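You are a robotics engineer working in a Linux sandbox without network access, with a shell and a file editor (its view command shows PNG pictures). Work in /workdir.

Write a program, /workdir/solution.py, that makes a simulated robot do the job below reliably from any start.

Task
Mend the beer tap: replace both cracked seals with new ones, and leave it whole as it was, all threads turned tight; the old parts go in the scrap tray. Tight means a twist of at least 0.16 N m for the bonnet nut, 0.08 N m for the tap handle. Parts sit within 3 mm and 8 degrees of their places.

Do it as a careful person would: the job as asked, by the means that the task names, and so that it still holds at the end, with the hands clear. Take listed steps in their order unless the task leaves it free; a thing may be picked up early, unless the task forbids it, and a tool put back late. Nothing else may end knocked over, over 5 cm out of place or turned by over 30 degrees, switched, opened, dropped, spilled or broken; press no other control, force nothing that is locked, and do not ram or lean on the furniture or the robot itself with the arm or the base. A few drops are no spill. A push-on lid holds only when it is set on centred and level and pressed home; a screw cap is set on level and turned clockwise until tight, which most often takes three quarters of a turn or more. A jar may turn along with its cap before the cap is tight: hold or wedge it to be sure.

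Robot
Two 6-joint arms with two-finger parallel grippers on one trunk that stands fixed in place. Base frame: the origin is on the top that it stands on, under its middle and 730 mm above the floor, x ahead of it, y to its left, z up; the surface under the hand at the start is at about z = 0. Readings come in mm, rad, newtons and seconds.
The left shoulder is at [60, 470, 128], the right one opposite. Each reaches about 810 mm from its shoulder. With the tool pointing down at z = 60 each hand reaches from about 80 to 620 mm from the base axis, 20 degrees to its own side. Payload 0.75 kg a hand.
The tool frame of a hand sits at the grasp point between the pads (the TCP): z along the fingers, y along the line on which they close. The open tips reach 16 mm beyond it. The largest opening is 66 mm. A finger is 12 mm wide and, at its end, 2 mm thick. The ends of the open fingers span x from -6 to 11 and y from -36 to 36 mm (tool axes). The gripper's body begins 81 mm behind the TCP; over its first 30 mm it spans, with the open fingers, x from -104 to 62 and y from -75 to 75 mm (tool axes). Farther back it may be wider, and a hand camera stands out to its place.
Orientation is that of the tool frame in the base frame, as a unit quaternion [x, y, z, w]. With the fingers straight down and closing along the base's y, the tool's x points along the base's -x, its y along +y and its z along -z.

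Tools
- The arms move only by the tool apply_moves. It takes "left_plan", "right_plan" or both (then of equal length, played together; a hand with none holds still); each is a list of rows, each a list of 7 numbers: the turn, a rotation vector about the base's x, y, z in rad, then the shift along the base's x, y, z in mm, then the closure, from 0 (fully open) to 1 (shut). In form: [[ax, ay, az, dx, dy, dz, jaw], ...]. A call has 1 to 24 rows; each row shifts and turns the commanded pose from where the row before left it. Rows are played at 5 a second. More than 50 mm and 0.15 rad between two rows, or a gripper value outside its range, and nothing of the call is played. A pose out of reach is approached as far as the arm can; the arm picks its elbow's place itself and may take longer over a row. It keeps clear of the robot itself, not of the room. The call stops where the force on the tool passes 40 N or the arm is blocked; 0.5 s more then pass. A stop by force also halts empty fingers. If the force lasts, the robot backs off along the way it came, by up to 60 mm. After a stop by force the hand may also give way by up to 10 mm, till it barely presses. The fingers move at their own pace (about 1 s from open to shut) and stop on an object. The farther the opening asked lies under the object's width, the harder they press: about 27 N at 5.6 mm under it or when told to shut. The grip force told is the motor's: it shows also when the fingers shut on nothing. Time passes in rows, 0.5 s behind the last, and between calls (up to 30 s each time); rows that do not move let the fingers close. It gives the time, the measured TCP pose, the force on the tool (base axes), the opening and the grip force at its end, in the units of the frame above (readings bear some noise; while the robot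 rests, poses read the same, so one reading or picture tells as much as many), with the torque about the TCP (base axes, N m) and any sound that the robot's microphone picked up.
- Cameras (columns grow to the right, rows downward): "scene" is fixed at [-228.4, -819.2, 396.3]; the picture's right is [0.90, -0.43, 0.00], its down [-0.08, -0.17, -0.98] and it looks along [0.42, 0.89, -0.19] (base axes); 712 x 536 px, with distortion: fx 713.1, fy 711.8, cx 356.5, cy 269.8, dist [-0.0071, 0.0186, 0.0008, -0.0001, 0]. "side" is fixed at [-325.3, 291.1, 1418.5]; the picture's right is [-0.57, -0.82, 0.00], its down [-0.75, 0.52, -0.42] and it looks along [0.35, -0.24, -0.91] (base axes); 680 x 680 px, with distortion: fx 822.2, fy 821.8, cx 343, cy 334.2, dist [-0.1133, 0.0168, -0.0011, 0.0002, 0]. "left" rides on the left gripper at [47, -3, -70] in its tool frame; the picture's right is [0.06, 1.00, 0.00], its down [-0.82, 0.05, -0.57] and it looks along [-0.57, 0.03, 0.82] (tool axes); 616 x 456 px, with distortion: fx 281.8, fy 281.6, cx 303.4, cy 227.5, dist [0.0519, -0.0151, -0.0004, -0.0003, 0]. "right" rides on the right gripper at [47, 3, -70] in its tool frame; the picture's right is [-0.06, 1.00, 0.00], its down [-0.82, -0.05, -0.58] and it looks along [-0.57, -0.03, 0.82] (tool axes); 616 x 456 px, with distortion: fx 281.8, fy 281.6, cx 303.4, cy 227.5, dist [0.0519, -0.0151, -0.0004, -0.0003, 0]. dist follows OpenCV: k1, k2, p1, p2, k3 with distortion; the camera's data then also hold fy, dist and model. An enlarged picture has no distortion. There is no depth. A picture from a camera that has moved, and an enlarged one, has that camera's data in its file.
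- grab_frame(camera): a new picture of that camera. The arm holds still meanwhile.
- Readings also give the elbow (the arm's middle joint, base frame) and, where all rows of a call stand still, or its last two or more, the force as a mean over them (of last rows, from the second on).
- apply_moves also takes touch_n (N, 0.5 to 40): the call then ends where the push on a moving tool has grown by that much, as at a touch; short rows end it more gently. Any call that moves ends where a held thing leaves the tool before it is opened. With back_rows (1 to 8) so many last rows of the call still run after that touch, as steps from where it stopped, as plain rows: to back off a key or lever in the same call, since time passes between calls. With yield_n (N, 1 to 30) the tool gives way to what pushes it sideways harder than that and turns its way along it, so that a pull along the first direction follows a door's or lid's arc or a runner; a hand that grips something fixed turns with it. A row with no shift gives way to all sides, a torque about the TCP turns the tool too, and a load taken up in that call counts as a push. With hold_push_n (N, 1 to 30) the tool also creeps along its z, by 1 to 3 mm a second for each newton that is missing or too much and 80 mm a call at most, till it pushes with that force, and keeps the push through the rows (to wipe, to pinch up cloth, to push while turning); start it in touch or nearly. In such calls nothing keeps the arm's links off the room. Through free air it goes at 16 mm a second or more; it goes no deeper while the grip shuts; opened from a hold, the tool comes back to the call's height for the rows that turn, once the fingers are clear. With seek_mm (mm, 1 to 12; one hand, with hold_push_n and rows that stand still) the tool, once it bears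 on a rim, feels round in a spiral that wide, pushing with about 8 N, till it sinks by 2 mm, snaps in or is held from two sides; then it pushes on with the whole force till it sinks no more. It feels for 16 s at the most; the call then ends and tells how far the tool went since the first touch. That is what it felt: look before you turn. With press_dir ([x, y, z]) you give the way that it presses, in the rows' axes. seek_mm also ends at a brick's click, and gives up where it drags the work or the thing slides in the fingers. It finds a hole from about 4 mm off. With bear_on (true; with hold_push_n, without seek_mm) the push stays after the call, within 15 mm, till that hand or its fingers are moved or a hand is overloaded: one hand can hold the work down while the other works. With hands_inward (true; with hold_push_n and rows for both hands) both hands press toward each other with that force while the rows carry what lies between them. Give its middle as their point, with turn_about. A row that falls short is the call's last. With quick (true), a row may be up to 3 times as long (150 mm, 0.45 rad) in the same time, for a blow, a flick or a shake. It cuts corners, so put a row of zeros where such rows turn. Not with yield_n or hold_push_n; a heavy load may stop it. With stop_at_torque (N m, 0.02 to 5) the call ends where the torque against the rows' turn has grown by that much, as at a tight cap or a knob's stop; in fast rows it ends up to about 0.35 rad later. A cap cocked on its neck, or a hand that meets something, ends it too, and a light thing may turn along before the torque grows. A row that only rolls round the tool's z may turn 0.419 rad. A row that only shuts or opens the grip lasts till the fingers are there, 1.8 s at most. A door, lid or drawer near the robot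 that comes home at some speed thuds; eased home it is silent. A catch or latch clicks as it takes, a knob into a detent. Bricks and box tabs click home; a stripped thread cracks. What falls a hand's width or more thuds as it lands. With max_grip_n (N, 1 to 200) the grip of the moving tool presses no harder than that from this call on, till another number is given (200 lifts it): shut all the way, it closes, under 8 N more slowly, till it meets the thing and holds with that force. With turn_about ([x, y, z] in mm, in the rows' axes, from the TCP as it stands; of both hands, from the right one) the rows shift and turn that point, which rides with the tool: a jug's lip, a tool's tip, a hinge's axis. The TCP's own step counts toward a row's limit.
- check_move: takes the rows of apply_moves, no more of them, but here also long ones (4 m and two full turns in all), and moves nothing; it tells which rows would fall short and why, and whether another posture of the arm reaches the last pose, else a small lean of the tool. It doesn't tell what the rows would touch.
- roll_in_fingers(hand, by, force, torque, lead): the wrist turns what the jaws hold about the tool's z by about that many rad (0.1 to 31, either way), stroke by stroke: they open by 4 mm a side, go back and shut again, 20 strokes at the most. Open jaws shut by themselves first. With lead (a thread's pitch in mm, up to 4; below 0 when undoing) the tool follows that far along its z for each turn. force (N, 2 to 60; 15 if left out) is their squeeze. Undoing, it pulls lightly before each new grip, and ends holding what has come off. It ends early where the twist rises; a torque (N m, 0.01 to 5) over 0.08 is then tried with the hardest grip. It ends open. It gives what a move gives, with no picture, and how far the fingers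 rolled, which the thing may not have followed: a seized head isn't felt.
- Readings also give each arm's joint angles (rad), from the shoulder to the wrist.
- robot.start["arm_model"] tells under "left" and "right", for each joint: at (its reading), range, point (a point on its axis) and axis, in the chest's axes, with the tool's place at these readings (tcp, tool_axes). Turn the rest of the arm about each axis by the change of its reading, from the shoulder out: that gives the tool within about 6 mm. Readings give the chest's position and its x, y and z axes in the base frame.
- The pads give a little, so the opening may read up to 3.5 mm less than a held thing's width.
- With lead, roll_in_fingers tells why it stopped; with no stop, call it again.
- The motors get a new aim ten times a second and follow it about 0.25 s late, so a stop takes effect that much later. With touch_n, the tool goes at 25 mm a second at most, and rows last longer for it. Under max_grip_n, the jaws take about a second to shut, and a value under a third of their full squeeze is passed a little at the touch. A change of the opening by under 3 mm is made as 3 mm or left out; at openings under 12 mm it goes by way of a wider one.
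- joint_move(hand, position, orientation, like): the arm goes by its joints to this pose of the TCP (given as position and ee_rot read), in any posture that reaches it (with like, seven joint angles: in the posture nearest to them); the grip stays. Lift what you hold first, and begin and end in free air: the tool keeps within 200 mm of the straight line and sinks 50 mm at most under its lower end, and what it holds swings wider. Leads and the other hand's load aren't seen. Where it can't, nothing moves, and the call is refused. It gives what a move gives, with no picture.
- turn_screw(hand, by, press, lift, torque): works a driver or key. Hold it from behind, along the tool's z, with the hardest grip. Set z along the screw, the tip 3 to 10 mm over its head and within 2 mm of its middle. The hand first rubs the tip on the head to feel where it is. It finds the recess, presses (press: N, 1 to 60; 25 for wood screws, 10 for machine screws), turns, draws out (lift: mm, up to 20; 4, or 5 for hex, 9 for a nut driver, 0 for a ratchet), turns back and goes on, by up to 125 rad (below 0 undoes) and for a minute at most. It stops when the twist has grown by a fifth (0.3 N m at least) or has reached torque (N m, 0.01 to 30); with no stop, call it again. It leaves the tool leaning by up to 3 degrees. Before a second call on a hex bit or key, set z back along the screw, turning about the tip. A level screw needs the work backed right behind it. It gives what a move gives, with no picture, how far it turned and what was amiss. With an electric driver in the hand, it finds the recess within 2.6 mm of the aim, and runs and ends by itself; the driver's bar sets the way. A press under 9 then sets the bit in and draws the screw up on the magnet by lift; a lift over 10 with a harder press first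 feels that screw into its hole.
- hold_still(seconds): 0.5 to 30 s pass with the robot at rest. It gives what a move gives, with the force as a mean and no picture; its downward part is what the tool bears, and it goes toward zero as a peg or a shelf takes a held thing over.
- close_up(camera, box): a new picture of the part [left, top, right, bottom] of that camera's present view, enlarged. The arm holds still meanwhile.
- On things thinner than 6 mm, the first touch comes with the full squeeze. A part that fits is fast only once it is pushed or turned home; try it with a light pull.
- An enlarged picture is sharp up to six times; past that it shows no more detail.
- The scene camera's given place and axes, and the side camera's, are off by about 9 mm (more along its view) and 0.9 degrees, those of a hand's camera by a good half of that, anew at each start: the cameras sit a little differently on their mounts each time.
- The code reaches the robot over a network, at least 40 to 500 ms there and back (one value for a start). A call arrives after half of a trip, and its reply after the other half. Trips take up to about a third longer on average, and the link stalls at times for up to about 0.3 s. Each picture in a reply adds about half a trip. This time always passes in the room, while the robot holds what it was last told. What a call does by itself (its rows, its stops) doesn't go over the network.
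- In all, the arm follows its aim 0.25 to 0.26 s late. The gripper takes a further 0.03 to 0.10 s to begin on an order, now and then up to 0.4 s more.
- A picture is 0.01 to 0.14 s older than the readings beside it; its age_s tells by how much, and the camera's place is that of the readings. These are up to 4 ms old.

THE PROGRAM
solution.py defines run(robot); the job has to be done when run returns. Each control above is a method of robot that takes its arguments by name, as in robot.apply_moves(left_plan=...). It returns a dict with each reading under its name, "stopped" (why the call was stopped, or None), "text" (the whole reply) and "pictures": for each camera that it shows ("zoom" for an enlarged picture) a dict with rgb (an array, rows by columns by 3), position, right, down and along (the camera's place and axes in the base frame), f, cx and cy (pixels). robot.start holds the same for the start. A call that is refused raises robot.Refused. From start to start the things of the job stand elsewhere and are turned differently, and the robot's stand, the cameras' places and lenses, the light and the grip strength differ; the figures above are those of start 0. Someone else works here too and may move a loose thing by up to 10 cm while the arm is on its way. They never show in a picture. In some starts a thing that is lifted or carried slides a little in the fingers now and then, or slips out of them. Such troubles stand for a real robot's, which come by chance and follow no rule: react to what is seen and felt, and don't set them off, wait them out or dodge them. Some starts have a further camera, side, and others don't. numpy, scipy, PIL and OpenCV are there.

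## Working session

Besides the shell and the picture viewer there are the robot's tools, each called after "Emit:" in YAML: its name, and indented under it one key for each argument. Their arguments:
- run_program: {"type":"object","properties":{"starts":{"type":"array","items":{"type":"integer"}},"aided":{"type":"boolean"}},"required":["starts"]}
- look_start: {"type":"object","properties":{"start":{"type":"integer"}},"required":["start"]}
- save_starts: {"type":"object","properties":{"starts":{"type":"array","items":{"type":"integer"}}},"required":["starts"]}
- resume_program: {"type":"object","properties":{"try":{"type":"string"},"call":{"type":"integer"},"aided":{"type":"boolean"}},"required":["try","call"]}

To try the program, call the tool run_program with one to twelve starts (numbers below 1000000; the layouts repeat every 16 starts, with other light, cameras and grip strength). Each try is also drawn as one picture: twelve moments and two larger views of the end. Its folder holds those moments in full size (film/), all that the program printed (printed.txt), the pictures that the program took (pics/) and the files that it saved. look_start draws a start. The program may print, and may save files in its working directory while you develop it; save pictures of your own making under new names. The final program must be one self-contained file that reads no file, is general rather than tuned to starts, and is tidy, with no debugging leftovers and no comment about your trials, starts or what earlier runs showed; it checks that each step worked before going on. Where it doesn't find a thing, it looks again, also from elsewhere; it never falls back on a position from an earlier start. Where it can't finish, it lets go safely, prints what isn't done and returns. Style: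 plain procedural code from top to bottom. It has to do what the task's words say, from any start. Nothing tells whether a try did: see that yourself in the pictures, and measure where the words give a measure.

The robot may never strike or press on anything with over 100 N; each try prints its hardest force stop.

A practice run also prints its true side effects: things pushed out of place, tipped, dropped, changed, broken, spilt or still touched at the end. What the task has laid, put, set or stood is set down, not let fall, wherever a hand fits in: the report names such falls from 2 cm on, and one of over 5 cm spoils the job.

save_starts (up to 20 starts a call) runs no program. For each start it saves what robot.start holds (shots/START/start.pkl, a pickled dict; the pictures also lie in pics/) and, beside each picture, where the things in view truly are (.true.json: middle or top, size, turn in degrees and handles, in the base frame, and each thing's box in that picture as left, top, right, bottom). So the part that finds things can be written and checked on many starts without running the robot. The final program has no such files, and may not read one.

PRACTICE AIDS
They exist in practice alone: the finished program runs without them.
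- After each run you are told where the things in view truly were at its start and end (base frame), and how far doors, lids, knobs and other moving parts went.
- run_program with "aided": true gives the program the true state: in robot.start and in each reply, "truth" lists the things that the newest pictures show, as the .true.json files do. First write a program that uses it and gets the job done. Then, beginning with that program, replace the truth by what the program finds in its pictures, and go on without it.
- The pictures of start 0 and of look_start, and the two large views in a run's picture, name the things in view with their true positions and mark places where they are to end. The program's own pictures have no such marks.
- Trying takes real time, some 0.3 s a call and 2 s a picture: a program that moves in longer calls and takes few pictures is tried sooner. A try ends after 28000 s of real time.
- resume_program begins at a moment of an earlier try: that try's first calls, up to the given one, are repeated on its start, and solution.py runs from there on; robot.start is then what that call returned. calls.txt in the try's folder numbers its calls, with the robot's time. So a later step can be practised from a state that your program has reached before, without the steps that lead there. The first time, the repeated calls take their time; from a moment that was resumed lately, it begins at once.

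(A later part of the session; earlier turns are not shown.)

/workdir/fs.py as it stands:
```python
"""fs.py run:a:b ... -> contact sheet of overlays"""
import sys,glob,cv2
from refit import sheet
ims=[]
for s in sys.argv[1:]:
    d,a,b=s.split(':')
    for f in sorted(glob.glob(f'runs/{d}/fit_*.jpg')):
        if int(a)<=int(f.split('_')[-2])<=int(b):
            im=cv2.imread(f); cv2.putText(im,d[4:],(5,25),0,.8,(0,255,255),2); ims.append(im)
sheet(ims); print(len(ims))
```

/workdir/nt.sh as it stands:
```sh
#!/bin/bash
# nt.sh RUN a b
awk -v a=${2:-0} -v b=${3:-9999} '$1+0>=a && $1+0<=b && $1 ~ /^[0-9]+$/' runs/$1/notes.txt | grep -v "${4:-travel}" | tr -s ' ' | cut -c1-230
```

Emit:
run_program:
  starts: [111,75,76,77,78,79,80,81,82,83,88,89]
  aided: true

```text
start 111: the program ran to its end; ended at 1241 s after 613 calls; force stops 0; side effects: none; picture: runs/077_start111/film.png
truly, at the start (base frame, mm): new seal middle [218.0, 147.0, 5.0], turned 113.0 degrees; tap lever middle [175.0, 50.0, 109.0], turned -90.0 degrees; new seal middle [136.0, 98.0, 11.0], turned -112.0 degrees; bonnet nut middle [175.0, 50.0, 103.0], turned -90.0 degrees; tap handle middle [175.0, 50.0, 175.0], turned -90.0 degrees; tap scrap top [201.0, -168.0, 4.0], turned -80.0 degrees; leaflet middle [452.0, 132.0, 133.0], turned -82.0 degrees; spares block middle [247.0, 243.0, 8.0], turned -81.0 degrees; scrap tray middle [201.0, -168.0, 13.0], turned -80.0 degrees
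truly, at the end (base frame, mm): new seal middle [175.0, 51.0, 93.0], turned 113.0 degrees; tap lever middle [174.0, 50.0, 109.0], turned -90.0 degrees; new seal middle [174.0, 50.0, 113.0], turned -167.0 degrees; bonnet nut middle [175.0, 50.0, 103.0], turned 126.0 degrees; tap handle middle [174.0, 50.0, 175.0], turned 75.0 degrees; cracked seal middle [199.0, -193.0, 9.0], turned -40.0 degrees; cracked seal middle [192.0, -143.0, 9.0], turned -130.0 degrees; tap scrap top [201.0, -168.0, 4.0], turned -80.0 degrees; spares block middle [247.0, 243.0, 8.0], turned -81.0 degrees; scrap tray middle [201.0, -168.0, 13.0], turned -80.0 degrees; leaflet middle [452.0, 132.0, 133.0], turned -82.0 degrees; narrow segment middle [108.0, -747.0, 13.0], turned -79.0 degrees
done 613

start 75: the program ran to its end; ended at 1272 s after 736 calls; force stops 0; side effects: none; picture: runs/077_start75/film.png
truly, at the start (base frame, mm): new seal middle [213.0, 148.0, 5.0], turned 74.0 degrees; tap lever middle [175.0, 50.0, 109.0], turned -90.0 degrees; new seal middle [285.0, 82.0, 5.0], turned -149.0 degrees; bonnet nut middle [175.0, 50.0, 103.0], turned -90.0 degrees; tap handle middle [175.0, 50.0, 175.0], turned -90.0 degrees; tap scrap top [136.0, -222.0, 4.0], turned -96.0 degrees; leaflet middle [418.0, 44.0, 133.0], turned -90.0 degrees; scrap tray middle [136.0, -222.0, 13.0], turned -96.0 degrees; spares block middle [108.0, 143.0, 8.0], turned -126.0 degrees
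truly, at the end (base frame, mm): new seal middle [175.0, 50.0, 113.0], turned 44.0 degrees; tap lever middle [175.0, 50.0, 109.0], turned -91.0 degrees; new seal middle [174.0, 50.0, 93.0], turned -69.0 degrees; bonnet nut middle [175.0, 50.0, 103.0], turned 114.0 degrees; tap handle middle [175.0, 50.0, 175.0], turned 61.0 degrees; cracked seal middle [131.0, -247.0, 9.0], turned -61.0 degrees; tap scrap top [136.0, -222.0, 4.0], turned -96.0 degrees; scrap tray middle [136.0, -222.0, 13.0], turned -96.0 degrees; spares block middle [108.0, 143.0, 8.0], turned -126.0 degrees; leaflet middle [418.0, 44.0, 133.0], turned -90.0 degrees; narrow segment middle [108.0, -747.0, 13.0], turned -79.0 degrees
done 736

start 76: the program ran to its end; ended at 1048 s after 616 calls; force stops 0; side effects: none; picture: runs/077_start76/film.png
truly, at the start (base frame, mm): new seal middle [159.0, 337.0, 5.0], turned -180.0 degrees; tap lever middle [175.0, 50.0, 109.0], turned -90.0 degrees; new seal middle [111.0, 164.0, 5.0], turned 109.0 degrees; bonnet nut middle [175.0, 50.0, 103.0], turned -90.0 degrees; tap handle middle [175.0, 50.0, 175.0], turned -90.0 degrees; tap scrap top [187.0, -197.0, 4.0], turned -84.0 degrees; spares block middle [237.0, 268.0, 8.0], turned -106.0 degrees; leaflet middle [421.0, 92.0, 133.0], turned -97.0 degrees; narrow segment middle [213.0, -743.0, 13.0], turned -98.0 degrees; scrap tray middle [187.0, -197.0, 13.0], turned -84.0 degrees
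truly, at the end (base frame, mm): new seal middle [175.0, 51.0, 113.0], turned -84.0 degrees; tap lever middle [175.0, 50.0, 109.0], turned -93.0 degrees; new seal middle [175.0, 49.0, 93.0], turned 112.0 degrees; bonnet nut middle [175.0, 50.0, 103.0], turned 106.0 degrees; tap handle middle [175.0, 50.0, 175.0], turned 78.0 degrees; cracked seal middle [192.0, -221.0, 9.0], turned -165.0 degrees; cracked seal middle [193.0, -170.0, 9.0], turned -169.0 degrees; tap scrap top [187.0, -197.0, 4.0], turned -84.0 degrees; spares block middle [237.0, 268.0, 8.0], turned -106.0 degrees; scrap tray middle [187.0, -197.0, 13.0], turned -84.0 degrees; leaflet middle [421.0, 92.0, 133.0], turned -97.0 degrees; narrow segment middle [213.0, -743.0, 13.0], turned -98.0 degrees
done 616

start 77: the program ran to its end; ended at 1216 s after 658 calls; force stops 0; side effects: none; picture: runs/077_start77/film.png
truly, at the start (base frame, mm): new seal middle [186.0, 164.0, 5.0], turned -20.0 degrees; tap lever middle [275.0, 50.0, 109.0], turned -90.0 degrees; new seal middle [345.0, 120.0, 9.0], turned -162.0 degrees; bonnet nut middle [275.0, 50.0, 103.0], turned -90.0 degrees; tap handle middle [275.0, 50.0, 175.0], turned -90.0 degrees; tap scrap top [302.0, -168.0, 4.0], turned -119.0 degrees; spares block middle [333.0, 279.0, 8.0], turned -77.0 degrees; leaflet middle [543.0, 39.0, 133.0], turned -80.0 degrees; narrow segment middle [313.0, -743.0, 13.0], turned -98.0 degrees; narrow segment middle [208.0, -747.0, 13.0], turned -79.0 degrees; scrap tray middle [302.0, -168.0, 13.0], turned -119.0 degrees
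truly, at the end (base frame, mm): new seal middle [275.0, 51.0, 93.0], turned -23.0 degrees; tap lever middle [274.0, 51.0, 109.0], turned -90.0 degrees; new seal middle [274.0, 51.0, 113.0], turned 121.0 degrees; bonnet nut middle [275.0, 50.0, 103.0], turned 110.0 degrees; tap handle middle [274.0, 51.0, 175.0], turned 81.0 degrees; cracked seal middle [287.0, -188.0, 9.0], turned 3.0 degrees; cracked seal middle [314.0, -148.0, 9.0], turned 52.0 degrees; tap scrap top [302.0, -168.0, 4.0], turned -119.0 degrees; spares block middle [333.0, 279.0, 8.0], turned -77.0 degrees; scrap tray middle [302.0, -168.0, 13.0], turned -119.0 degrees; narrow segment middle [208.0, -747.0, 13.0], turned -79.0 degrees; narrow segment middle [313.0, -743.0, 13.0], turned -98.0 degrees
done 658
460  bonnet nut isn't where it was

start 78: the program ran to its end; ended at 1078 s after 633 calls; force stops 0; side effects: none; picture: runs/077_start78/film.png
truly, at the start (base frame, mm): new seal middle [255.0, 259.0, 5.0], turned -88.0 degrees; tap lever middle [175.0, -50.0, 109.0], turned -90.0 degrees; new seal middle [227.0, 92.0, 5.0], turned -49.0 degrees; bonnet nut middle [175.0, -50.0, 103.0], turned -90.0 degrees; tap handle middle [175.0, -50.0, 175.0], turned -90.0 degrees; tap scrap top [193.0, -288.0, 4.0], turned -109.0 degrees; leaflet middle [399.0, -127.0, 133.0], turned -88.0 degrees; scrap tray middle [193.0, -288.0, 13.0], turned -109.0 degrees; spares block middle [116.0, 138.0, 8.0], turned -86.0 degrees
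truly, at the end (base frame, mm): new seal middle [174.0, -50.0, 113.0], turned 4.0 degrees; tap lever middle [174.0, -51.0, 109.0], turned -91.0 degrees; new seal middle [175.0, -51.0, 93.0], turned 35.0 degrees; bonnet nut middle [175.0, -50.0, 103.0], turned 123.0 degrees; tap handle middle [174.0, -51.0, 175.0], turned 79.0 degrees; cracked seal middle [184.0, -309.0, 9.0], turned -71.0 degrees; cracked seal middle [199.0, -266.0, 9.0], turned -64.0 degrees; tap scrap top [193.0, -288.0, 4.0], turned -109.0 degrees; scrap tray middle [193.0, -288.0, 13.0], turned -109.0 degrees; leaflet middle [399.0, -127.0, 133.0], turned -88.0 degrees; spares block middle [116.0, 138.0, 8.0], turned -86.0 degrees
done 633

start 79: the program ran to its end; ended at 1130 s after 649 calls; force stops 0; side effects: none; picture: runs/077_start79/film.png
truly, at the start (base frame, mm): new seal middle [218.0, 147.0, 5.0], turned 113.0 degrees; tap lever middle [175.0, 50.0, 109.0], turned -90.0 degrees; new seal middle [136.0, 98.0, 11.0], turned -112.0 degrees; bonnet nut middle [175.0, 50.0, 103.0], turned -90.0 degrees; tap handle middle [175.0, 50.0, 175.0], turned -90.0 degrees; tap scrap top [201.0, -168.0, 4.0], turned -80.0 degrees; leaflet middle [452.0, 132.0, 133.0], turned -82.0 degrees; spares block middle [247.0, 243.0, 8.0], turned -81.0 degrees; narrow segment middle [213.0, -743.0, 13.0], turned -98.0 degrees
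truly, at the end (base frame, mm): new seal middle [175.0, 50.0, 93.0], turned 108.0 degrees; tap lever middle [174.0, 50.0, 109.0], turned -92.0 degrees; new seal middle [174.0, 50.0, 113.0], turned -177.0 degrees; bonnet nut middle [175.0, 50.0, 103.0], turned 97.0 degrees; tap handle middle [174.0, 50.0, 175.0], turned 73.0 degrees; cracked seal middle [201.0, -188.0, 9.0], turned -127.0 degrees; cracked seal middle [192.0, -146.0, 9.0], turned -7.0 degrees; tap scrap top [201.0, -168.0, 4.0], turned -80.0 degrees; spares block middle [247.0, 243.0, 8.0], turned -81.0 degrees; scrap tray middle [201.0, -168.0, 13.0], turned -80.0 degrees; leaflet middle [452.0, 132.0, 133.0], turned -82.0 degrees; narrow segment middle [213.0, -743.0, 13.0], turned -98.0 degrees; narrow segment middle [108.0, -747.0, 13.0], turned -79.0 degrees
done 649

start 80: the program ran to its end; ended at 1065 s after 553 calls; force stops 0; side effects: tap seal old is still touched; tap lever is still touched; picture: runs/077_start80/film.png
truly, at the start (base frame, mm): new seal middle [105.0, 112.0, 5.0], turned 77.0 degrees; tap lever middle [125.0, -50.0, 109.0], turned -90.0 degrees; new seal middle [159.0, -115.0, 11.0], turned -80.0 degrees; bonnet nut middle [125.0, -50.0, 103.0], turned -90.0 degrees; tap handle middle [125.0, -50.0, 175.0], turned -90.0 degrees; tap scrap top [77.0, -318.0, 4.0], turned -82.0 degrees; spares block middle [196.0, 199.0, 8.0], turned -78.0 degrees; scrap tray middle [77.0, -318.0, 13.0], turned -82.0 degrees
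truly, at the end (base frame, mm): new seal middle [105.0, 112.0, 5.0], turned 77.0 degrees; tap lever middle [225.0, 356.0, 179.0], turned -7.0 degrees; new seal middle [159.0, -115.0, 11.0], turned -80.0 degrees; bonnet nut middle [188.0, 67.0, 20.0], turned -126.0 degrees; tap handle middle [177.0, -273.0, 35.0], turned -171.0 degrees; cracked seal middle [76.0, -345.0, 62.0], turned -19.0 degrees; cracked seal middle [73.0, -293.0, 9.0], turned -148.0 degrees; tap scrap top [77.0, -318.0, 4.0], turned -82.0 degrees; scrap tray middle [77.0, -318.0, 13.0], turned -82.0 degrees; spares block middle [196.0, 199.0, 8.0], turned -78.0 degrees; leaflet middle [359.0, 35.0, 133.0], turned -89.0 degrees
553 ['250 == 6 scrap the lower cracked seal'] Trouble('the lower cracked seal sits badly in the fingers') 
286  lower cracked seal sits badly in the fingers | 328  lower cracked seal sits badly in the fingers | 378  lower cracked seal sits badly in the fingers | 457  lower cracked seal sits badly in the fingers | 507  lower cracked seal sits badly in the fingers | 553  lower cracked seal sits badly in the fingers

start 81: the program ran to its end; ended at 815 s after 490 calls; force stops 0; side effects: none; picture: runs/077_start81/film.png
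truly, at the start (base frame, mm): new seal middle [215.0, 105.0, 5.0], turned 67.0 degrees; tap lever middle [125.0, 0.0, 109.0], turned -90.0 degrees; new seal middle [203.0, -21.0, 13.0], turned -179.0 degrees; bonnet nut middle [125.0, 0.0, 103.0], turned -90.0 degrees; tap handle middle [125.0, 0.0, 175.0], turned -90.0 degrees; tap scrap top [190.0, -241.0, 4.0], turned -59.0 degrees; leaflet middle [411.0, 43.0, 133.0], turned -89.0 degrees; scrap tray middle [190.0, -241.0, 13.0], turned -59.0 degrees; spares block middle [201.0, 243.0, 8.0], turned -68.0 degrees
truly, at the end (base frame, mm): new seal middle [125.0, 0.0, 93.0], turned 158.0 degrees; tap lever middle [125.0, 0.0, 110.0], turned -90.0 degrees; new seal middle [230.0, -25.0, 12.0], turned -117.0 degrees; bonnet nut middle [248.0, -163.0, 20.0], turned -128.0 degrees; tap handle middle [110.0, -134.0, 35.0], turned -172.0 degrees; tap scrap top [190.0, -241.0, 4.0], turned -59.0 degrees; leaflet middle [411.0, 43.0, 133.0], turned -89.0 degrees; scrap tray middle [190.0, -241.0, 13.0], turned -59.0 degrees; spares block middle [201.0, 243.0, 8.0], turned -68.0 degrees
490 ['414 == 9 fit the upper new seal'] Trouble("the left hand can't get at the upper new seal") 
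454  left hand can't get at the upper new seal | 462  left hand can't get at the upper new seal | 469  left hand can't get at the upper new seal | 476  left hand can't get at the upper new seal | 483  left hand can't get at the upper new seal | 490  left hand can't get at the upper new seal

start 82: the program ran to its end; ended at 1156 s after 602 calls; force stops 0; side effects: none; picture: runs/077_start82/film.png
truly, at the start (base frame, mm): new seal middle [190.0, -140.0, 5.0], turned 76.0 degrees; tap lever middle [175.0, -50.0, 109.0], turned -90.0 degrees; new seal middle [192.0, 269.0, 5.0], turned -61.0 degrees; bonnet nut middle [175.0, -50.0, 103.0], turned -90.0 degrees; tap handle middle [175.0, -50.0, 175.0], turned -90.0 degrees; tap scrap top [149.0, -290.0, 4.0], turned -84.0 degrees; leaflet middle [439.0, -93.0, 133.0], turned -94.0 degrees; scrap tray middle [149.0, -290.0, 13.0], turned -84.0 degrees
truly, at the end (base frame, mm): new seal middle [176.0, -51.0, 93.0], turned 0.0 degrees; tap lever middle [175.0, -51.0, 109.0], turned -90.0 degrees; new seal middle [176.0, -51.0, 113.0], turned 22.0 degrees; bonnet nut middle [175.0, -50.0, 103.0], turned 107.0 degrees; tap handle middle [175.0, -51.0, 175.0], turned 81.0 degrees; cracked seal middle [151.0, -315.0, 9.0], turned -44.0 degrees; cracked seal middle [149.0, -270.0, 9.0], turned -84.0 degrees; tap scrap top [149.0, -290.0, 4.0], turned -84.0 degrees; scrap tray middle [149.0, -290.0, 13.0], turned -84.0 degrees; spares block middle [193.0, 100.0, 8.0], turned -55.0 degrees; leaflet middle [439.0, -93.0, 133.0], turned -94.0 degrees
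done 602

start 83: the program ran to its end; ended at 1156 s after 703 calls; force stops 0; side effects: none; picture: runs/077_start83/film.png
truly, at the start (base frame, mm): new seal middle [317.0, 185.0, 5.0], turned 43.0 degrees; tap lever middle [175.0, 0.0, 109.0], turned -90.0 degrees; new seal middle [81.0, 6.0, 5.0], turned -64.0 degrees; bonnet nut middle [175.0, 0.0, 103.0], turned -90.0 degrees; tap handle middle [175.0, 0.0, 175.0], turned -90.0 degrees; tap scrap top [175.0, -274.0, 4.0], turned -107.0 degrees; leaflet middle [469.0, 99.0, 133.0], turned -90.0 degrees; spares block middle [215.0, 199.0, 8.0], turned -106.0 degrees; scrap tray middle [175.0, -274.0, 13.0], turned -107.0 degrees
truly, at the end (base frame, mm): new seal middle [174.0, 1.0, 93.0], turned 130.0 degrees; tap lever middle [175.0, -1.0, 109.0], turned -89.0 degrees; new seal middle [174.0, -1.0, 113.0], turned -14.0 degrees; bonnet nut middle [175.0, 0.0, 103.0], turned 105.0 degrees; tap handle middle [175.0, -1.0, 175.0], turned 63.0 degrees; cracked seal middle [169.0, -303.0, 9.0], turned -64.0 degrees; cracked seal middle [186.0, -256.0, 9.0], turned -47.0 degrees; tap scrap top [175.0, -274.0, 4.0], turned -107.0 degrees; scrap tray middle [175.0, -274.0, 13.0], turned -107.0 degrees; spares block middle [215.0, 199.0, 8.0], turned -106.0 degrees; leaflet middle [469.0, 99.0, 133.0], turned -90.0 degrees
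done 703
420  left hand can't get at the upper new seal

start 88: the program ran to its end; ended at 1161 s after 644 calls; force stops 0; side effects: none; picture: runs/077_start88/film.png
truly, at the start (base frame, mm): new seal middle [192.0, 105.0, 5.0], turned 74.0 degrees; tap lever middle [125.0, 0.0, 109.0], turned -90.0 degrees; new seal middle [110.0, 286.0, 11.0], turned -175.0 degrees; bonnet nut middle [125.0, 0.0, 103.0], turned -90.0 degrees; tap handle middle [125.0, 0.0, 175.0], turned -90.0 degrees; tap scrap top [284.0, -213.0, 4.0], turned -95.0 degrees; leaflet middle [351.0, 96.0, 133.0], turned -97.0 degrees; scrap tray middle [284.0, -213.0, 13.0], turned -95.0 degrees; spares block middle [89.0, 218.0, 8.0], turned -84.0 degrees
truly, at the end (base frame, mm): new seal middle [125.0, 0.0, 93.0], turned 156.0 degrees; tap lever middle [125.0, 0.0, 109.0], turned -90.0 degrees; new seal middle [125.0, -1.0, 113.0], turned 27.0 degrees; bonnet nut middle [125.0, 0.0, 103.0], turned 108.0 degrees; tap handle middle [125.0, 0.0, 175.0], turned 66.0 degrees; cracked seal middle [278.0, -239.0, 9.0], turned -57.0 degrees; cracked seal middle [283.0, -187.0, 9.0], turned -176.0 degrees; tap scrap top [284.0, -213.0, 4.0], turned -95.0 degrees; scrap tray middle [284.0, -213.0, 13.0], turned -95.0 degrees; spares block middle [88.0, 218.0, 8.0], turned -84.0 degrees; leaflet middle [351.0, 96.0, 133.0], turned -97.0 degrees
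done 644

start 89: the program ran to its end; ended at 1017 s after 623 calls; force stops 0; side effects: none; picture: runs/077_start89/film.png
truly, at the start (base frame, mm): new seal middle [261.0, 200.0, 5.0], turned -57.0 degrees; tap lever middle [175.0, -50.0, 109.0], turned -90.0 degrees; new seal middle [258.0, -23.0, 13.0], turned 24.0 degrees; bonnet nut middle [175.0, -50.0, 103.0], turned -90.0 degrees; tap handle middle [175.0, -50.0, 175.0], turned -90.0 degrees; tap scrap top [217.0, -259.0, 4.0], turned -80.0 degrees; leaflet middle [426.0, -15.0, 133.0], turned -84.0 degrees; scrap tray middle [217.0, -259.0, 13.0], turned -80.0 degrees; spares block middle [120.0, 61.0, 8.0], turned -115.0 degrees
truly, at the end (base frame, mm): new seal middle [175.0, -50.0, 113.0], turned 6.0 degrees; tap lever middle [175.0, -50.0, 109.0], turned -91.0 degrees; new seal middle [175.0, -50.0, 93.0], turned 176.0 degrees; bonnet nut middle [175.0, -50.0, 103.0], turned 105.0 degrees; tap handle middle [175.0, -51.0, 175.0], turned 79.0 degrees; cracked seal middle [224.0, -282.0, 9.0], turned -156.0 degrees; cracked seal middle [217.0, -237.0, 9.0], turned -133.0 degrees; tap scrap top [218.0, -259.0, 4.0], turned -80.0 degrees; scrap tray middle [218.0, -259.0, 13.0], turned -80.0 degrees; spares block middle [120.0, 61.0, 8.0], turned -115.0 degrees; leaflet middle [426.0, -15.0, 133.0], turned -84.0 degrees
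done 623
```

```bash
cd /workdir; ./nt.sh 077_start80 195 385 'down|travel|pinch' | cut -c1-165
```

```text
195 grip 7.65 [0.0 -0.0 0.0 -1.2]
195 travel right [129.4 -47.3 163.0] via [205.1 205.1] merit 0.00
198 tap right 0.73 290 [0.1 -0.0 0.6] [-0.0 -0.1 -0.1]
200 part upper cracked seal 0.81 [-1.0 -1.9 -0.5] [1.6 -0.4 0.0]
203 settled 0 [1.1 -0.9 4.2] lag [-1.3 1.2 0.8] [0.7 -0.3 0.1] elbow 1.39 [-0.1 -0.1 -0.1]
205 tap right 0.69 242 [-0.1 -0.1 -0.1] [-0.1 -0.1 0.0]
207 part upper cracked seal 0.79 [0.2 0.0 -0.4] [0.2 0.2 0.0]
208 settled 0 [-0.1 0.1 0.1] lag [-1.4 1.3 0.8] [0.6 -0.2 0.1] elbow 1.41 [-0.0 0.2 0.0]
213 pinch 21.40 24.20 17.80 -0.92
213 gap 24.20
216 in hand 0.81 1 [2.2 -0.0 18.6] [0.1 0.6 -0.0]
216 SET DOWN right upper cracked seal [75.4 -291.1 7.0] 3
216 travel right [76.9 -292.4 70.6] via [190.6 190.6] merit 0.00
218 settled 0 [1.4 0.3 -1.5] lag [-0.7 1.4 0.1] [0.4 -0.2 0.1] elbow 2.38 [-0.5 0.1 -0.0]
220 in hand 1.00 1 [2.3 -0.0 18.7] [0.1 0.9 -0.0]
221 settled 0 [-0.1 -0.6 -1.7] lag [-0.7 1.1 -0.7] [0.2 -0.1 0.1] elbow 2.45 [-0.3 0.1 -0.0]
221 down 8 [0.1 0.6 9.7] 0.00
222 down 5 [0.0 0.4 6.1] -0.10
223 down 2 [-0.4 -0.0 2.7] 0.00
224 down 0.50 [-0.5 1.1 0.6] -0.40
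228 loose upper cracked seal 0.81 [74.9 -290.8 4.0] 1 8
228 TRUTH [(w seal,105,112,5,77,0),( lever,125,-51,110,-90,0),(w seal,159,-115,11,-80,31),(et nut,188,67,20,-126,0),(handle,177,-273,35,-171,0),(d seal,73,-293,9,-14
228 == 4 lay a new seal ready
228 right costs [np.float64(9.357684571704631), np.float64(12.95062402438899)] [np.False_, np.False_]
228 TRUTH [(w seal,105,112,5,77,0),( lever,125,-51,110,-90,0),(w seal,159,-115,11,-80,31),(et nut,188,67,20,-126,0),(handle,177,-273,35,-171,0),(d seal,73,-293,9,-14
228 == 5 draw the lever out
228 TAKE left lever
229 grip 3.45 [-8.0 0.2 0.0 -91.2]
229 travel right [230.0 -360.0 200.0] via [73.8 200.0] merit 0.00
230 travel left [126.5 -48.7 178.5] via [201.9 178.5] merit 0.00
233 tap left 0.86 317 [-3.5 5.8 0.4] [0.3 1.0 0.5]
235 part lever 0.88 [-0.0 -1.0 -0.8] [0.3 -0.0 0.0]
239 settled 1 [0.4 0.6 3.9] lag [1.7 -0.1 5.2] [-1.1 -0.1 0.0] elbow 0.88 [-0.8 -0.1 -0.1]
241 tap left 0.88 303 [0.1 0.6 -0.0] [-0.2 -0.1 0.2]
243 part lever 0.80 [0.0 0.1 -0.5] [0.1 -0.1 -0.0]
244 settled 0 [0.5 -0.1 1.2] lag [1.9 -0.2 5.7] [-1.2 -0.1 0.0] elbow 0.90 [-0.3 -0.1 -0.0]
246 gap 7.00
249 in hand 0.90 1 [6.2 0.2 38.8] [-0.3 7.7 0.0]
249 travel left [230.0 360.0 200.0] via [201.2 200.0] merit 0.00
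250 TRUTH [(w seal,105,112,5,77,0),( lever,125,-50,175,-90,1),(w seal,159,-115,11,-80,31),(et nut,188,67,20,-126,0),(handle,177,-273,35,-171,0),(d seal,125,-51,93,-9
250 == 6 scrap the lower cracked seal
250 travel right [77.5 -315.0 150.0] via [201.2 150.0] merit 0.00
253 tray [-2.5 -2.5 0.0]
253 ready? right 10.67
253 TAKE right lower cracked seal
254 grip 10.97 [0.0 -0.0 0.0 -1.2]
254 travel right [129.4 -47.3 143.0] via [147.9 143.0] merit 0.00
257 tap right 0.78 262 [-0.3 0.1 0.8] [0.1 0.1 0.0]
259 askew lower cracked seal [67.2 0.0 0.0 0.0 42.9 40.0 0.0 0.0 0.0] [-0.1 -0.7 -0.3] 0.10
262 settled 0 [0.8 1.5 -1.8] lag [-0.3 1.9 -1.6] [0.3 -0.2 0.1] elbow 1.39 [0.1 -0.1 0.1]
264 tap right 0.75 233 [0.2 -0.2 0.1] [0.0 0.1 0.0]
266 part lower cracked seal 0.62 [0.3 -0.2 -0.1] [-0.0 -0.1 -0.0]
269 settled 2 [-0.1 -0.2 -0.4] lag [-0.4 1.4 -1.0] [0.4 -0.3 0.2] elbow 1.41 [-0.1 -0.0 0.4]
274 pinch 21.40 20.70 4.63 -0.82
279 pinch 21.40 24.20 16.33 -1.62
279 gap 24.20
282 in hand 0.89 1 [2.7 0.0 18.2] [-0.0 0.6 0.0]
282 SET DOWN right lower cracked seal [89.0 -340.4 7.0] 3
282 travel right [90.7 -338.4 70.2] via [139.8 70.2] merit 0.00
284 settled 0 [0.3 0.7 -0.2] lag [-0.2 1.8 -1.1] [0.2 -0.3 0.3] elbow 2.50 [-0.5 -0.1 0.1]
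286 in hand 1.00 1 [2.7 0.0 18.2] [-0.1 1.1 0.0]
286 TROUBLE the lower cracked seal sits badly in the fingers
289 in hand 1.00 1 [2.7 0.0 18.2] [-0.1 1.3 0.0]
289 SET DOWN right lower cracked seal [270.0 -250.0 3.0] 3
289 travel right [272.3 -250.0 66.2] via [126.2 126.2] merit 0.00
291 settled 0 [0.2 0.2 1.6] lag [-0.1 1.9 -0.3] [0.2 -0.3 0.3] elbow 2.00 [0.1 0.1 0.0]
293 in hand 1.00 1 [2.8 0.0 18.3] [-0.2 1.5 0.0]
294 settled 0 [-0.4 0.1 0.6] lag [-0.3 2.0 -0.0] [0.2 -0.3 0.3] elbow 2.05 [-0.1 -0.1 0.0]
294 down 8 [0.4 -0.1 7.4] 0.00
295 down 5 [0.6 -0.0 4.9] -0.50
296 down 3.50 [0.5 -0.4 4.2] -0.70
297 down 2.00 [-0.6 -0.9 2.8] -1.10
298 down 0.50 [-0.8 0.1 0.9] -0.20
299 down -1.00 [-0.8 0.2 -0.9] -1.30
303 loose lower cracked seal 0.95 [269.6 -249.4 0.2] 0 9
303 travel right [75.0 -317.5 150.0] via [109.2 150.0] merit 0.00
306 tray [0.0 0.0 0.0]
306 ready? right 8.44
306 TAKE right lower cracked seal
307 grip 8.74 [0.0 -0.0 0.0 0.0]
307 travel right [272.5 -249.4 53.9] via [149.4 98.9] merit 0.00
310 loose lower cracked seal 0.97 [269.7 -249.0 -0.3] 0 9
313 settled 0 [0.0 0.5 -0.2] lag [-0.3 2.2 -0.1] [0.1 -0.3 0.3] elbow 2.03 [-0.1 0.0 -0.0]
315 part lower cracked seal 0.89 [-0.2 -0.2 -0.3] [0.0 0.0 0.0]
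316 settled 0 [-0.3 -0.2 -0.1] lag [-0.4 2.1 -0.1] [0.1 -0.3 0.4] elbow 2.04 [-0.0 0.1 0.2]
321 pinch 21.40 20.70 1.83 -1.44
321 gap 20.70
324 in hand 0.65 7 [0.6 0.2 20.1] [-0.0 -11.3 0.0]
324 SET DOWN right lower cracked seal [77.1 -341.4 7.0] 3
324 travel right [78.1 -337.0 71.6] via [126.3 126.3] merit 0.00
326 settled 0 [0.2 -0.2 -1.4] lag [-0.3 2.0 -0.8] [0.1 -0.2 0.3] elbow 2.39 [0.0 0.1 -0.2]
328 in hand 0.70 7 [-1.3 -0.1 17.7] [0.0 -40.2 0.0]
328 TROUBLE the lower cracked seal sits badly in the fingers
331 in hand 0.70 7 [-2.1 -0.3 18.3] [0.1 -45.9 0.0]
331 SET DOWN right lower cracked seal [270.0 -250.0 3.0] 3
331 travel right [280.2 -255.6 62.3] via [126.3 122.3] merit -0.08
334 settled 0 [1.0 -0.5 2.0] lag [0.2 1.7 0.2] [0.2 -0.1 0.2] elbow 1.83 [0.1 0.2 -0.2]
336 in hand 0.75 7 [-2.2 -0.3 18.4] [0.1 -45.8 0.0]
337 settled 0 [0.3 -1.1 0.4] lag [0.4 1.1 0.4] [0.4 -0.1 0.2] elbow 1.85 [0.3 0.2 0.0]
337 down 8 [-0.3 1.1 7.6] 0.00
338 down 5 [-1.2 0.6 4.3] 0.20
339 down 3.50 [-1.5 0.7 3.4] -0.30
340 down 2.00 [-1.6 0.4 0.7] -0.10
344 loose lower cracked seal 0.97 [262.1 -246.8 -0.6] 3 9
344 travel right [75.0 -317.5 150.0] via [106.2 150.0] merit 0.00
347 tray [0.0 0.0 0.0]
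347 ready? right 8.52
347 TAKE right lower cracked seal
348 grip 8.82 [-0.0 0.0 0.0 -15.0]
348 travel right [264.9 -247.6 53.9] via [148.5 113.9] merit 0.00
351 loose lower cracked seal 0.97 [262.5 -244.8 -0.7] 0 9
354 settled 0 [0.3 -0.2 -0.2] lag [0.5 1.1 0.3] [0.2 -0.1 0.3] elbow 2.04 [-0.4 -0.2 0.3]
356 part lower cracked seal 0.91 [-0.3 -0.2 -0.1] [0.0 0.1 -0.0]
361 settled 4 [0.1 -0.4 0.6] lag [1.1 -0.1 0.8] [-0.1 -0.2 0.2] elbow 2.05 [-0.1 -0.2 -0.1]
366 pinch 21.40 19.90 4.07 -1.24
371 pinch 21.90 22.20 1.70 -1.44
371 gap 22.20
374 in hand 0.63 7 [0.6 -0.0 19.7] [0.1 -16.6 0.0]
374 SET DOWN right lower cracked seal [77.1 -341.4 7.0] 3
374 travel right [79.7 -335.8 70.7] via [126.2 126.2] merit 0.00
376 settled 0 [-0.2 0.2 -1.2] lag [1.0 -0.0 0.2] [-0.0 -0.2 0.3] elbow 2.36 [0.0 0.1 0.1]
378 in hand 0.72 7 [-1.8 -0.2 18.2] [0.1 -45.2 0.0]
378 TROUBLE the lower cracked seal sits badly in the fingers
381 in hand 0.75 7 [-2.3 -0.4 18.7] [0.1 -45.3 0.0]
381 SET DOWN right lower cracked seal [270.0 -250.0 3.0] 3
381 travel right [280.3 -255.6 62.8] via [126.0 122.8] merit 0.00
383 settled 0 [-0.3 0.3 0.4] lag [0.9 0.1 0.4] [0.2 -0.1 0.3] elbow 1.83 [0.4 0.1 0.1]
385 in hand 0.75 7 [-2.2 -0.4 18.6] [0.1 -45.1 0.0]
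```

```bash
cd /workdir && ./nt.sh 077_start81 410 470 'xxx' | cut -c1-165; ./nt.sh 077_start81 205 245 'xxx' | grep "right costs"; echo; ./nt.sh 077_start83 410 470 'down|travel|pinch' | cut -c1-165
```

```text
412 tap left 0.87 331 [-0.7 0.1 -0.0] [0.1 -0.3 0.0]
414 part lever 0.88 [0.1 -0.3 -1.3] [0.3 0.1 -0.0]
414 TRUTH [(w seal,125,0,93,158,0),( lever,125,0,110,-90,0),(w seal,203,-21,13,-179,0),(et nut,248,-163,20,-128,0),(handle,110,-134,35,-172,0)]
414 == 9 fit the upper new seal
414 ready? left inf
414 HOOK left
415 grip 9.25 [-0.0 24.0 0.0 0.0]
415 travel left [206.8 18.9 60.7] via [195.7 195.7] merit 0.00
418 tap left 0.71 104 [1.8 -2.5 -0.1] [0.6 -1.1 0.3]
420 loose upper new seal 0.97 [203.0 -20.3 8.0] 1 09467756357534000000000000
420 grip 5.79 [4.1 15.5 -0.0 -15.0]
420 travel left [218.5 10.7 64.8] via [60.1 64.8] merit 0.00
423 tap left 0.81 112 [-0.6 -0.1 0.6] [-0.1 -0.3 -0.0]
425 loose upper new seal 0.89 [203.1 -20.2 7.5] 1 8
429 settled 1 [-0.7 1.8 -1.9] lag [-0.5 -1.7 -2.8] [-0.5 0.0 -0.0] elbow 1.00 [0.1 0.0 -0.1]
431 part upper new seal 0.62 [-0.3 0.2 0.5] [0.1 -0.1 -0.0]
437 settled 5 [0.0 -0.1 0.9] lag [-1.0 -2.2 -0.0] [-0.7 -0.1 0.2] elbow 1.01 [-0.1 0.0 -0.0]
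437 down 10 [-0.0 0.1 9.1] 0.00
438 down 7 [0.1 -0.1 8.8] 0.00
439 down 4 [0.1 -0.3 7.3] 0.80
440 down 1 [0.1 -0.7 4.8] 0.30
441 down -0.50 [0.1 -1.0 2.9] 1.70
442 down -2.00 [-0.0 -0.5 1.1] 1.10
443 down -3.50 [0.2 -0.2 -0.6] 2.00
444 STOP left stopped in row 2 (left hand): the held thing left the tool; the commanded pose is now the measured one
451 tap left 0.87 130 [-0.3 0.2 0.3] [-0.2 0.2 0.2]
453 loose upper new seal 0.98 [233.4 -27.3 11.6] 88 00302202220208000009000009
453 ready? left inf
453 TAKE left upper new seal
454 TROUBLE the left hand can't get at the upper new seal
456 FIND upper new seal
457 travel left [230.0 360.0 200.0] via [126.8 200.0] merit 0.00
458 travel right [228.8 -24.8 64.5] via [195.2 64.5] merit 0.00
461 loose upper new seal 0.96 [227.4 -19.4 11.3] 92 00020020200368000009000009
461 ready? left inf
461 TAKE left upper new seal
462 TROUBLE the left hand can't get at the upper new seal
464 FIND upper new seal
465 travel right [232.1 -21.9 64.5] via [100.6 64.5] merit 0.00
468 loose upper new seal 1.00 [235.9 -23.8 12.5] 88 00300020120043000009000009
468 ready? left inf
468 TAKE left upper new seal
469 TROUBLE the left hand can't get at the upper new seal
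237 right costs [np.float64(10.400772142443723), inf] [np.False_, True]

410 down -3.50 [0.4 0.7 1.9] -0.60
411 down -5.00 [-0.0 1.0 0.0] -0.80
412 down -6.50 [0.3 1.1 -1.1] 1.40
413 down -8.00 [0.3 0.7 -1.2] 4.50
417 tap left 0.82 329 [-0.3 -0.4 -0.3] [0.0 -0.1 0.0]
419 part lever 0.84 [-0.3 1.0 -1.6] [-0.6 0.1 0.0]
419 TRUTH [(w seal,174,0,93,129,0),( lever,175,1,110,-90,1),(w seal,81,6,5,-64,0),(et nut,195,-121,20,-133,0),(handle,117,179,35,-23,0)]
419 == 9 fit the upper new seal
419 ready? left inf
419 HOOK left
420 TROUBLE the left hand can't get at the upper new seal
422 FIND upper new seal
423 travel left [92.5 14.3 114.5] via [250.9 114.5] merit 0.00
426 tap left 0.88 282 [-1.4 2.6 0.9] [0.4 0.8 0.1]
428 loose upper new seal 0.83 [84.8 19.1 0.6] 3 8
428 ready? left inf
428 HOOK left
429 grip 7.15 [-0.0 -0.0 0.0 -180.0]
429 travel left [81.9 53.1 58.2] via [178.2 178.2 178.2] merit -16.99
433 loose upper new seal 0.90 [83.6 18.5 -0.5] 2 9
437 settled 1 [-0.6 -0.1 -1.5] lag [-0.1 -0.2 2.3] [-0.9 0.3 0.2] elbow 1.51 [0.6 0.3 0.2]
439 part upper new seal 0.83 [0.4 -0.4 -0.1] [0.4 -0.5 -0.0]
443 settled 3 [-0.3 0.1 -0.6] lag [0.4 -0.9 1.5] [-0.7 0.3 1.1] elbow 1.49 [-0.0 0.0 0.8]
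443 down 10 [0.3 -0.1 10.6] 0.00
444 down 7 [-0.2 0.2 7.4] -0.30
445 down 4 [-0.4 -0.4 4.1] -0.20
446 down 2.50 [-0.6 -0.1 2.9] 0.30
447 down 1.00 [-0.6 0.0 1.1] 2.20
448 down -0.50 [-0.6 0.1 -0.1] 0.80
455 loose upper new seal 0.94 [84.1 43.9 -0.3] 1 9
455 ready? right 13.55
455 TAKE right upper new seal
456 grip 13.85 [0.0 -0.0 0.0 60.0]
456 travel left [230.0 360.0 200.0] via [131.9 145.5 200.0] merit 0.00
458 travel right [85.5 46.4 53.9] via [202.5 191.6 188.9] merit 0.00
461 loose upper new seal 0.81 [81.8 44.2 0.0] 3 8
465 settled 1 [1.2 0.4 -1.3] lag [0.7 2.3 -0.5] [0.7 -0.1 0.1] elbow 1.07 [-0.5 0.1 0.0]
467 part upper new seal 0.68 [-0.1 -0.3 -0.4] [0.2 0.5 -0.0]
469 settled 1 [-0.2 0.2 -0.1] lag [1.1 2.0 -2.2] [0.5 -0.0 0.2] elbow 1.08 [0.0 0.1 0.1]
```

```bash
cd /workdir && for r in $(grep -l "HOOK" runs/06[4-9]*/notes.txt runs/07*/notes.txt); do echo "$r"; grep -A40 "HOOK" $r | grep "HOOK\| grip\|loose\|ready\|TROUBLE\|STOP" | head -9 | cut -c1-110; done 2>/dev/null | head -90; grep -h " tray \[" runs/0[67]*/notes.txt | sed 's/.*tray \[//; s/\]//' | awk '{d=sqrt($1*$1+$2*$2); if(d>9) print}' | tr '\n' ';'; grep -h " tray " runs/0[67]*/notes.txt | wc -l;  grep -h " tray False" runs/0[67]*/notes.txt | wc -l; python fs.py 077_start81:420:462
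```

```text
runs/066_start19/notes.txt
465 HOOK left
466 TROUBLE the left hand can't get at the upper new seal
474    loose upper new seal 0.86 [82.6 18.7 1.2] 2 8
474    ready? left inf
474 HOOK left
475    grip 12.29 [-20.8 12.0 0.0 60.0]
476 STOP left ["left hand out of reach, approached as far as the arm canrow 13 (row 13: the arm would meet the
476 TROUBLE the left arm was stopped on its way: out of reach
484    loose upper new seal 0.87 [82.5 19.1 1.5] 3 8
runs/067_start19/notes.txt
419 HOOK left
420    grip 6.87 [-0.0 -0.0 0.0 -180.0]
422 STOP left ["left hand out of reach, approached as far as the arm canrow 10 (row 10: the arm would meet the
422 TROUBLE the left arm was stopped on its way: out of reach
431    loose upper new seal 0.82 [88.4 18.7 -0.5] 1 8
431    ready? left inf
431 HOOK left
432    grip 10.41 [0.0 -8.0 0.0 0.0]
437    loose upper new seal 0.82 [88.9 18.8 0.1] 1 8
runs/067_start35/notes.txt
442 HOOK left
443    grip 10.92 [-0.0 -8.0 0.0 0.0]
448    loose upper new seal 0.89 [83.2 18.4 2.0] 3 8
448    grip 6.60 [-0.0 -0.0 0.0 -180.0]
452    loose upper new seal 0.89 [81.5 17.5 -0.6] 1 8
470    loose upper new seal 0.93 [80.8 44.7 -0.5] 0 9
470    ready? left 14.41
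471    grip 14.11 [-15.5 4.1 0.0 75.0]
475    loose upper new seal 0.84 [81.6 44.5 -2.4] 1 8
runs/068_start19/notes.txt
518 HOOK left
519    grip 7.33 [0.0 -0.0 0.0 -180.0]
523    loose upper new seal 0.92 [84.7 15.6 0.7] 4 9
542    loose upper new seal 0.90 [85.2 46.0 0.0] 5 78554435883444000000000000
542    ready? left 12.80
543    grip 12.50 [-15.4 4.2 0.0 74.7]
547    loose upper new seal 0.77 [84.9 45.7 -2.9] 2 77543554564556000000000000
runs/068_start41/notes.txt
426 HOOK left
427 TROUBLE the left hand can't get at the upper new seal
437    loose upper new seal 0.93 [254.9 -18.6 7.8] 2 9
437    ready? right 14.64
438    grip 14.94 [-11.3 11.3 0.0 45.0]
444    loose upper new seal 0.91 [255.1 -18.5 6.9] 1 9
runs/068_start51/notes.txt
431 HOOK left
432    grip 8.88 [-0.0 -8.0 0.0 0.0]
437    loose upper new seal 0.86 [83.7 19.3 1.7] 3 8
458    loose upper new seal 0.60 [98.3 0.2 13.6] 95 00000343440000060000000000
458    ready? left inf
459 TROUBLE the left hand can't get at the upper new seal
467    loose upper new seal 0.00 [103.3 1.7 -0.0] 0 0
runs/077_start79/notes.txt
414 HOOK left
415    grip 4.43 [-0.0 -0.0 0.0 45.0]
418    loose upper new seal 0.86 [136.1 96.1 7.6] 39 8
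437    loose upper new seal 0.81 [132.5 98.0 5.5] 29 06455458776555344000000003
437    ready? left 14.55
438    grip 14.25 [-11.9 -14.7 0.0 30.6]
443    loose upper new seal 0.91 [134.5 99.4 5.7] 29 9
runs/077_start81/notes.txt
414 HOOK left
415    grip 9.25 [-0.0 24.0 0.0 0.0]
420    loose upper new seal 0.97 [203.0 -20.3 8.0] 1 09467756357534000000000000
420    grip 5.79 [4.1 15.5 -0.0 -15.0]
425    loose upper new seal 0.89 [203.1 -20.2 7.5] 1 8
444 STOP left stopped in row 2 (left hand): the held thing left the tool; the commanded pose is now the measur
453    loose upper new seal 0.98 [233.4 -27.3 11.6] 88 00302202220208000009000009
453    ready? left inf
454 TROUBLE the left hand can't get at the upper new seal
runs/077_start83/notes.txt
419 HOOK left
420 TROUBLE the left hand can't get at the upper new seal
428    loose upper new seal 0.83 [84.8 19.1 0.6] 3 8
428    ready? left inf
428 HOOK left
429    grip 7.15 [-0.0 -0.0 0.0 -180.0]
433    loose upper new seal 0.90 [83.6 18.5 -0.5] 2 9
455    loose upper new seal 0.94 [84.1 43.9 -0.3] 1 9
455    ready? right 13.55
-7.5 -7.5 0.0;-5.0 -7.5 0.0;10.0 0.0 0.0;10.0 -7.5 0.0;-7.5 -7.5 0.0;5.0 -7.5 0.0;10.0 -10.0 0.0;10.0 -7.5 0.0;-10.0 -7.5 0.0;10.0 -10.0 0.0;2.5 -10.0 0.0;10.0 0.0 0.0;10.0 -10.0 0.0;15.0 12.5 0.0;12.5 -12.5 0.0;-7.5 -7.5 0.0;-12.5 15.0 0.0;7.5 -5.0 0.0;10.0 0.0 0.0;12.5 -10.0 0.0;-7.5 -10.0 0.0;-7.5 -5.0 0.0;10.0 0.0 0.0;15.0 -10.0 0.0;-7.5 -7.5 0.0;140
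0
7
```

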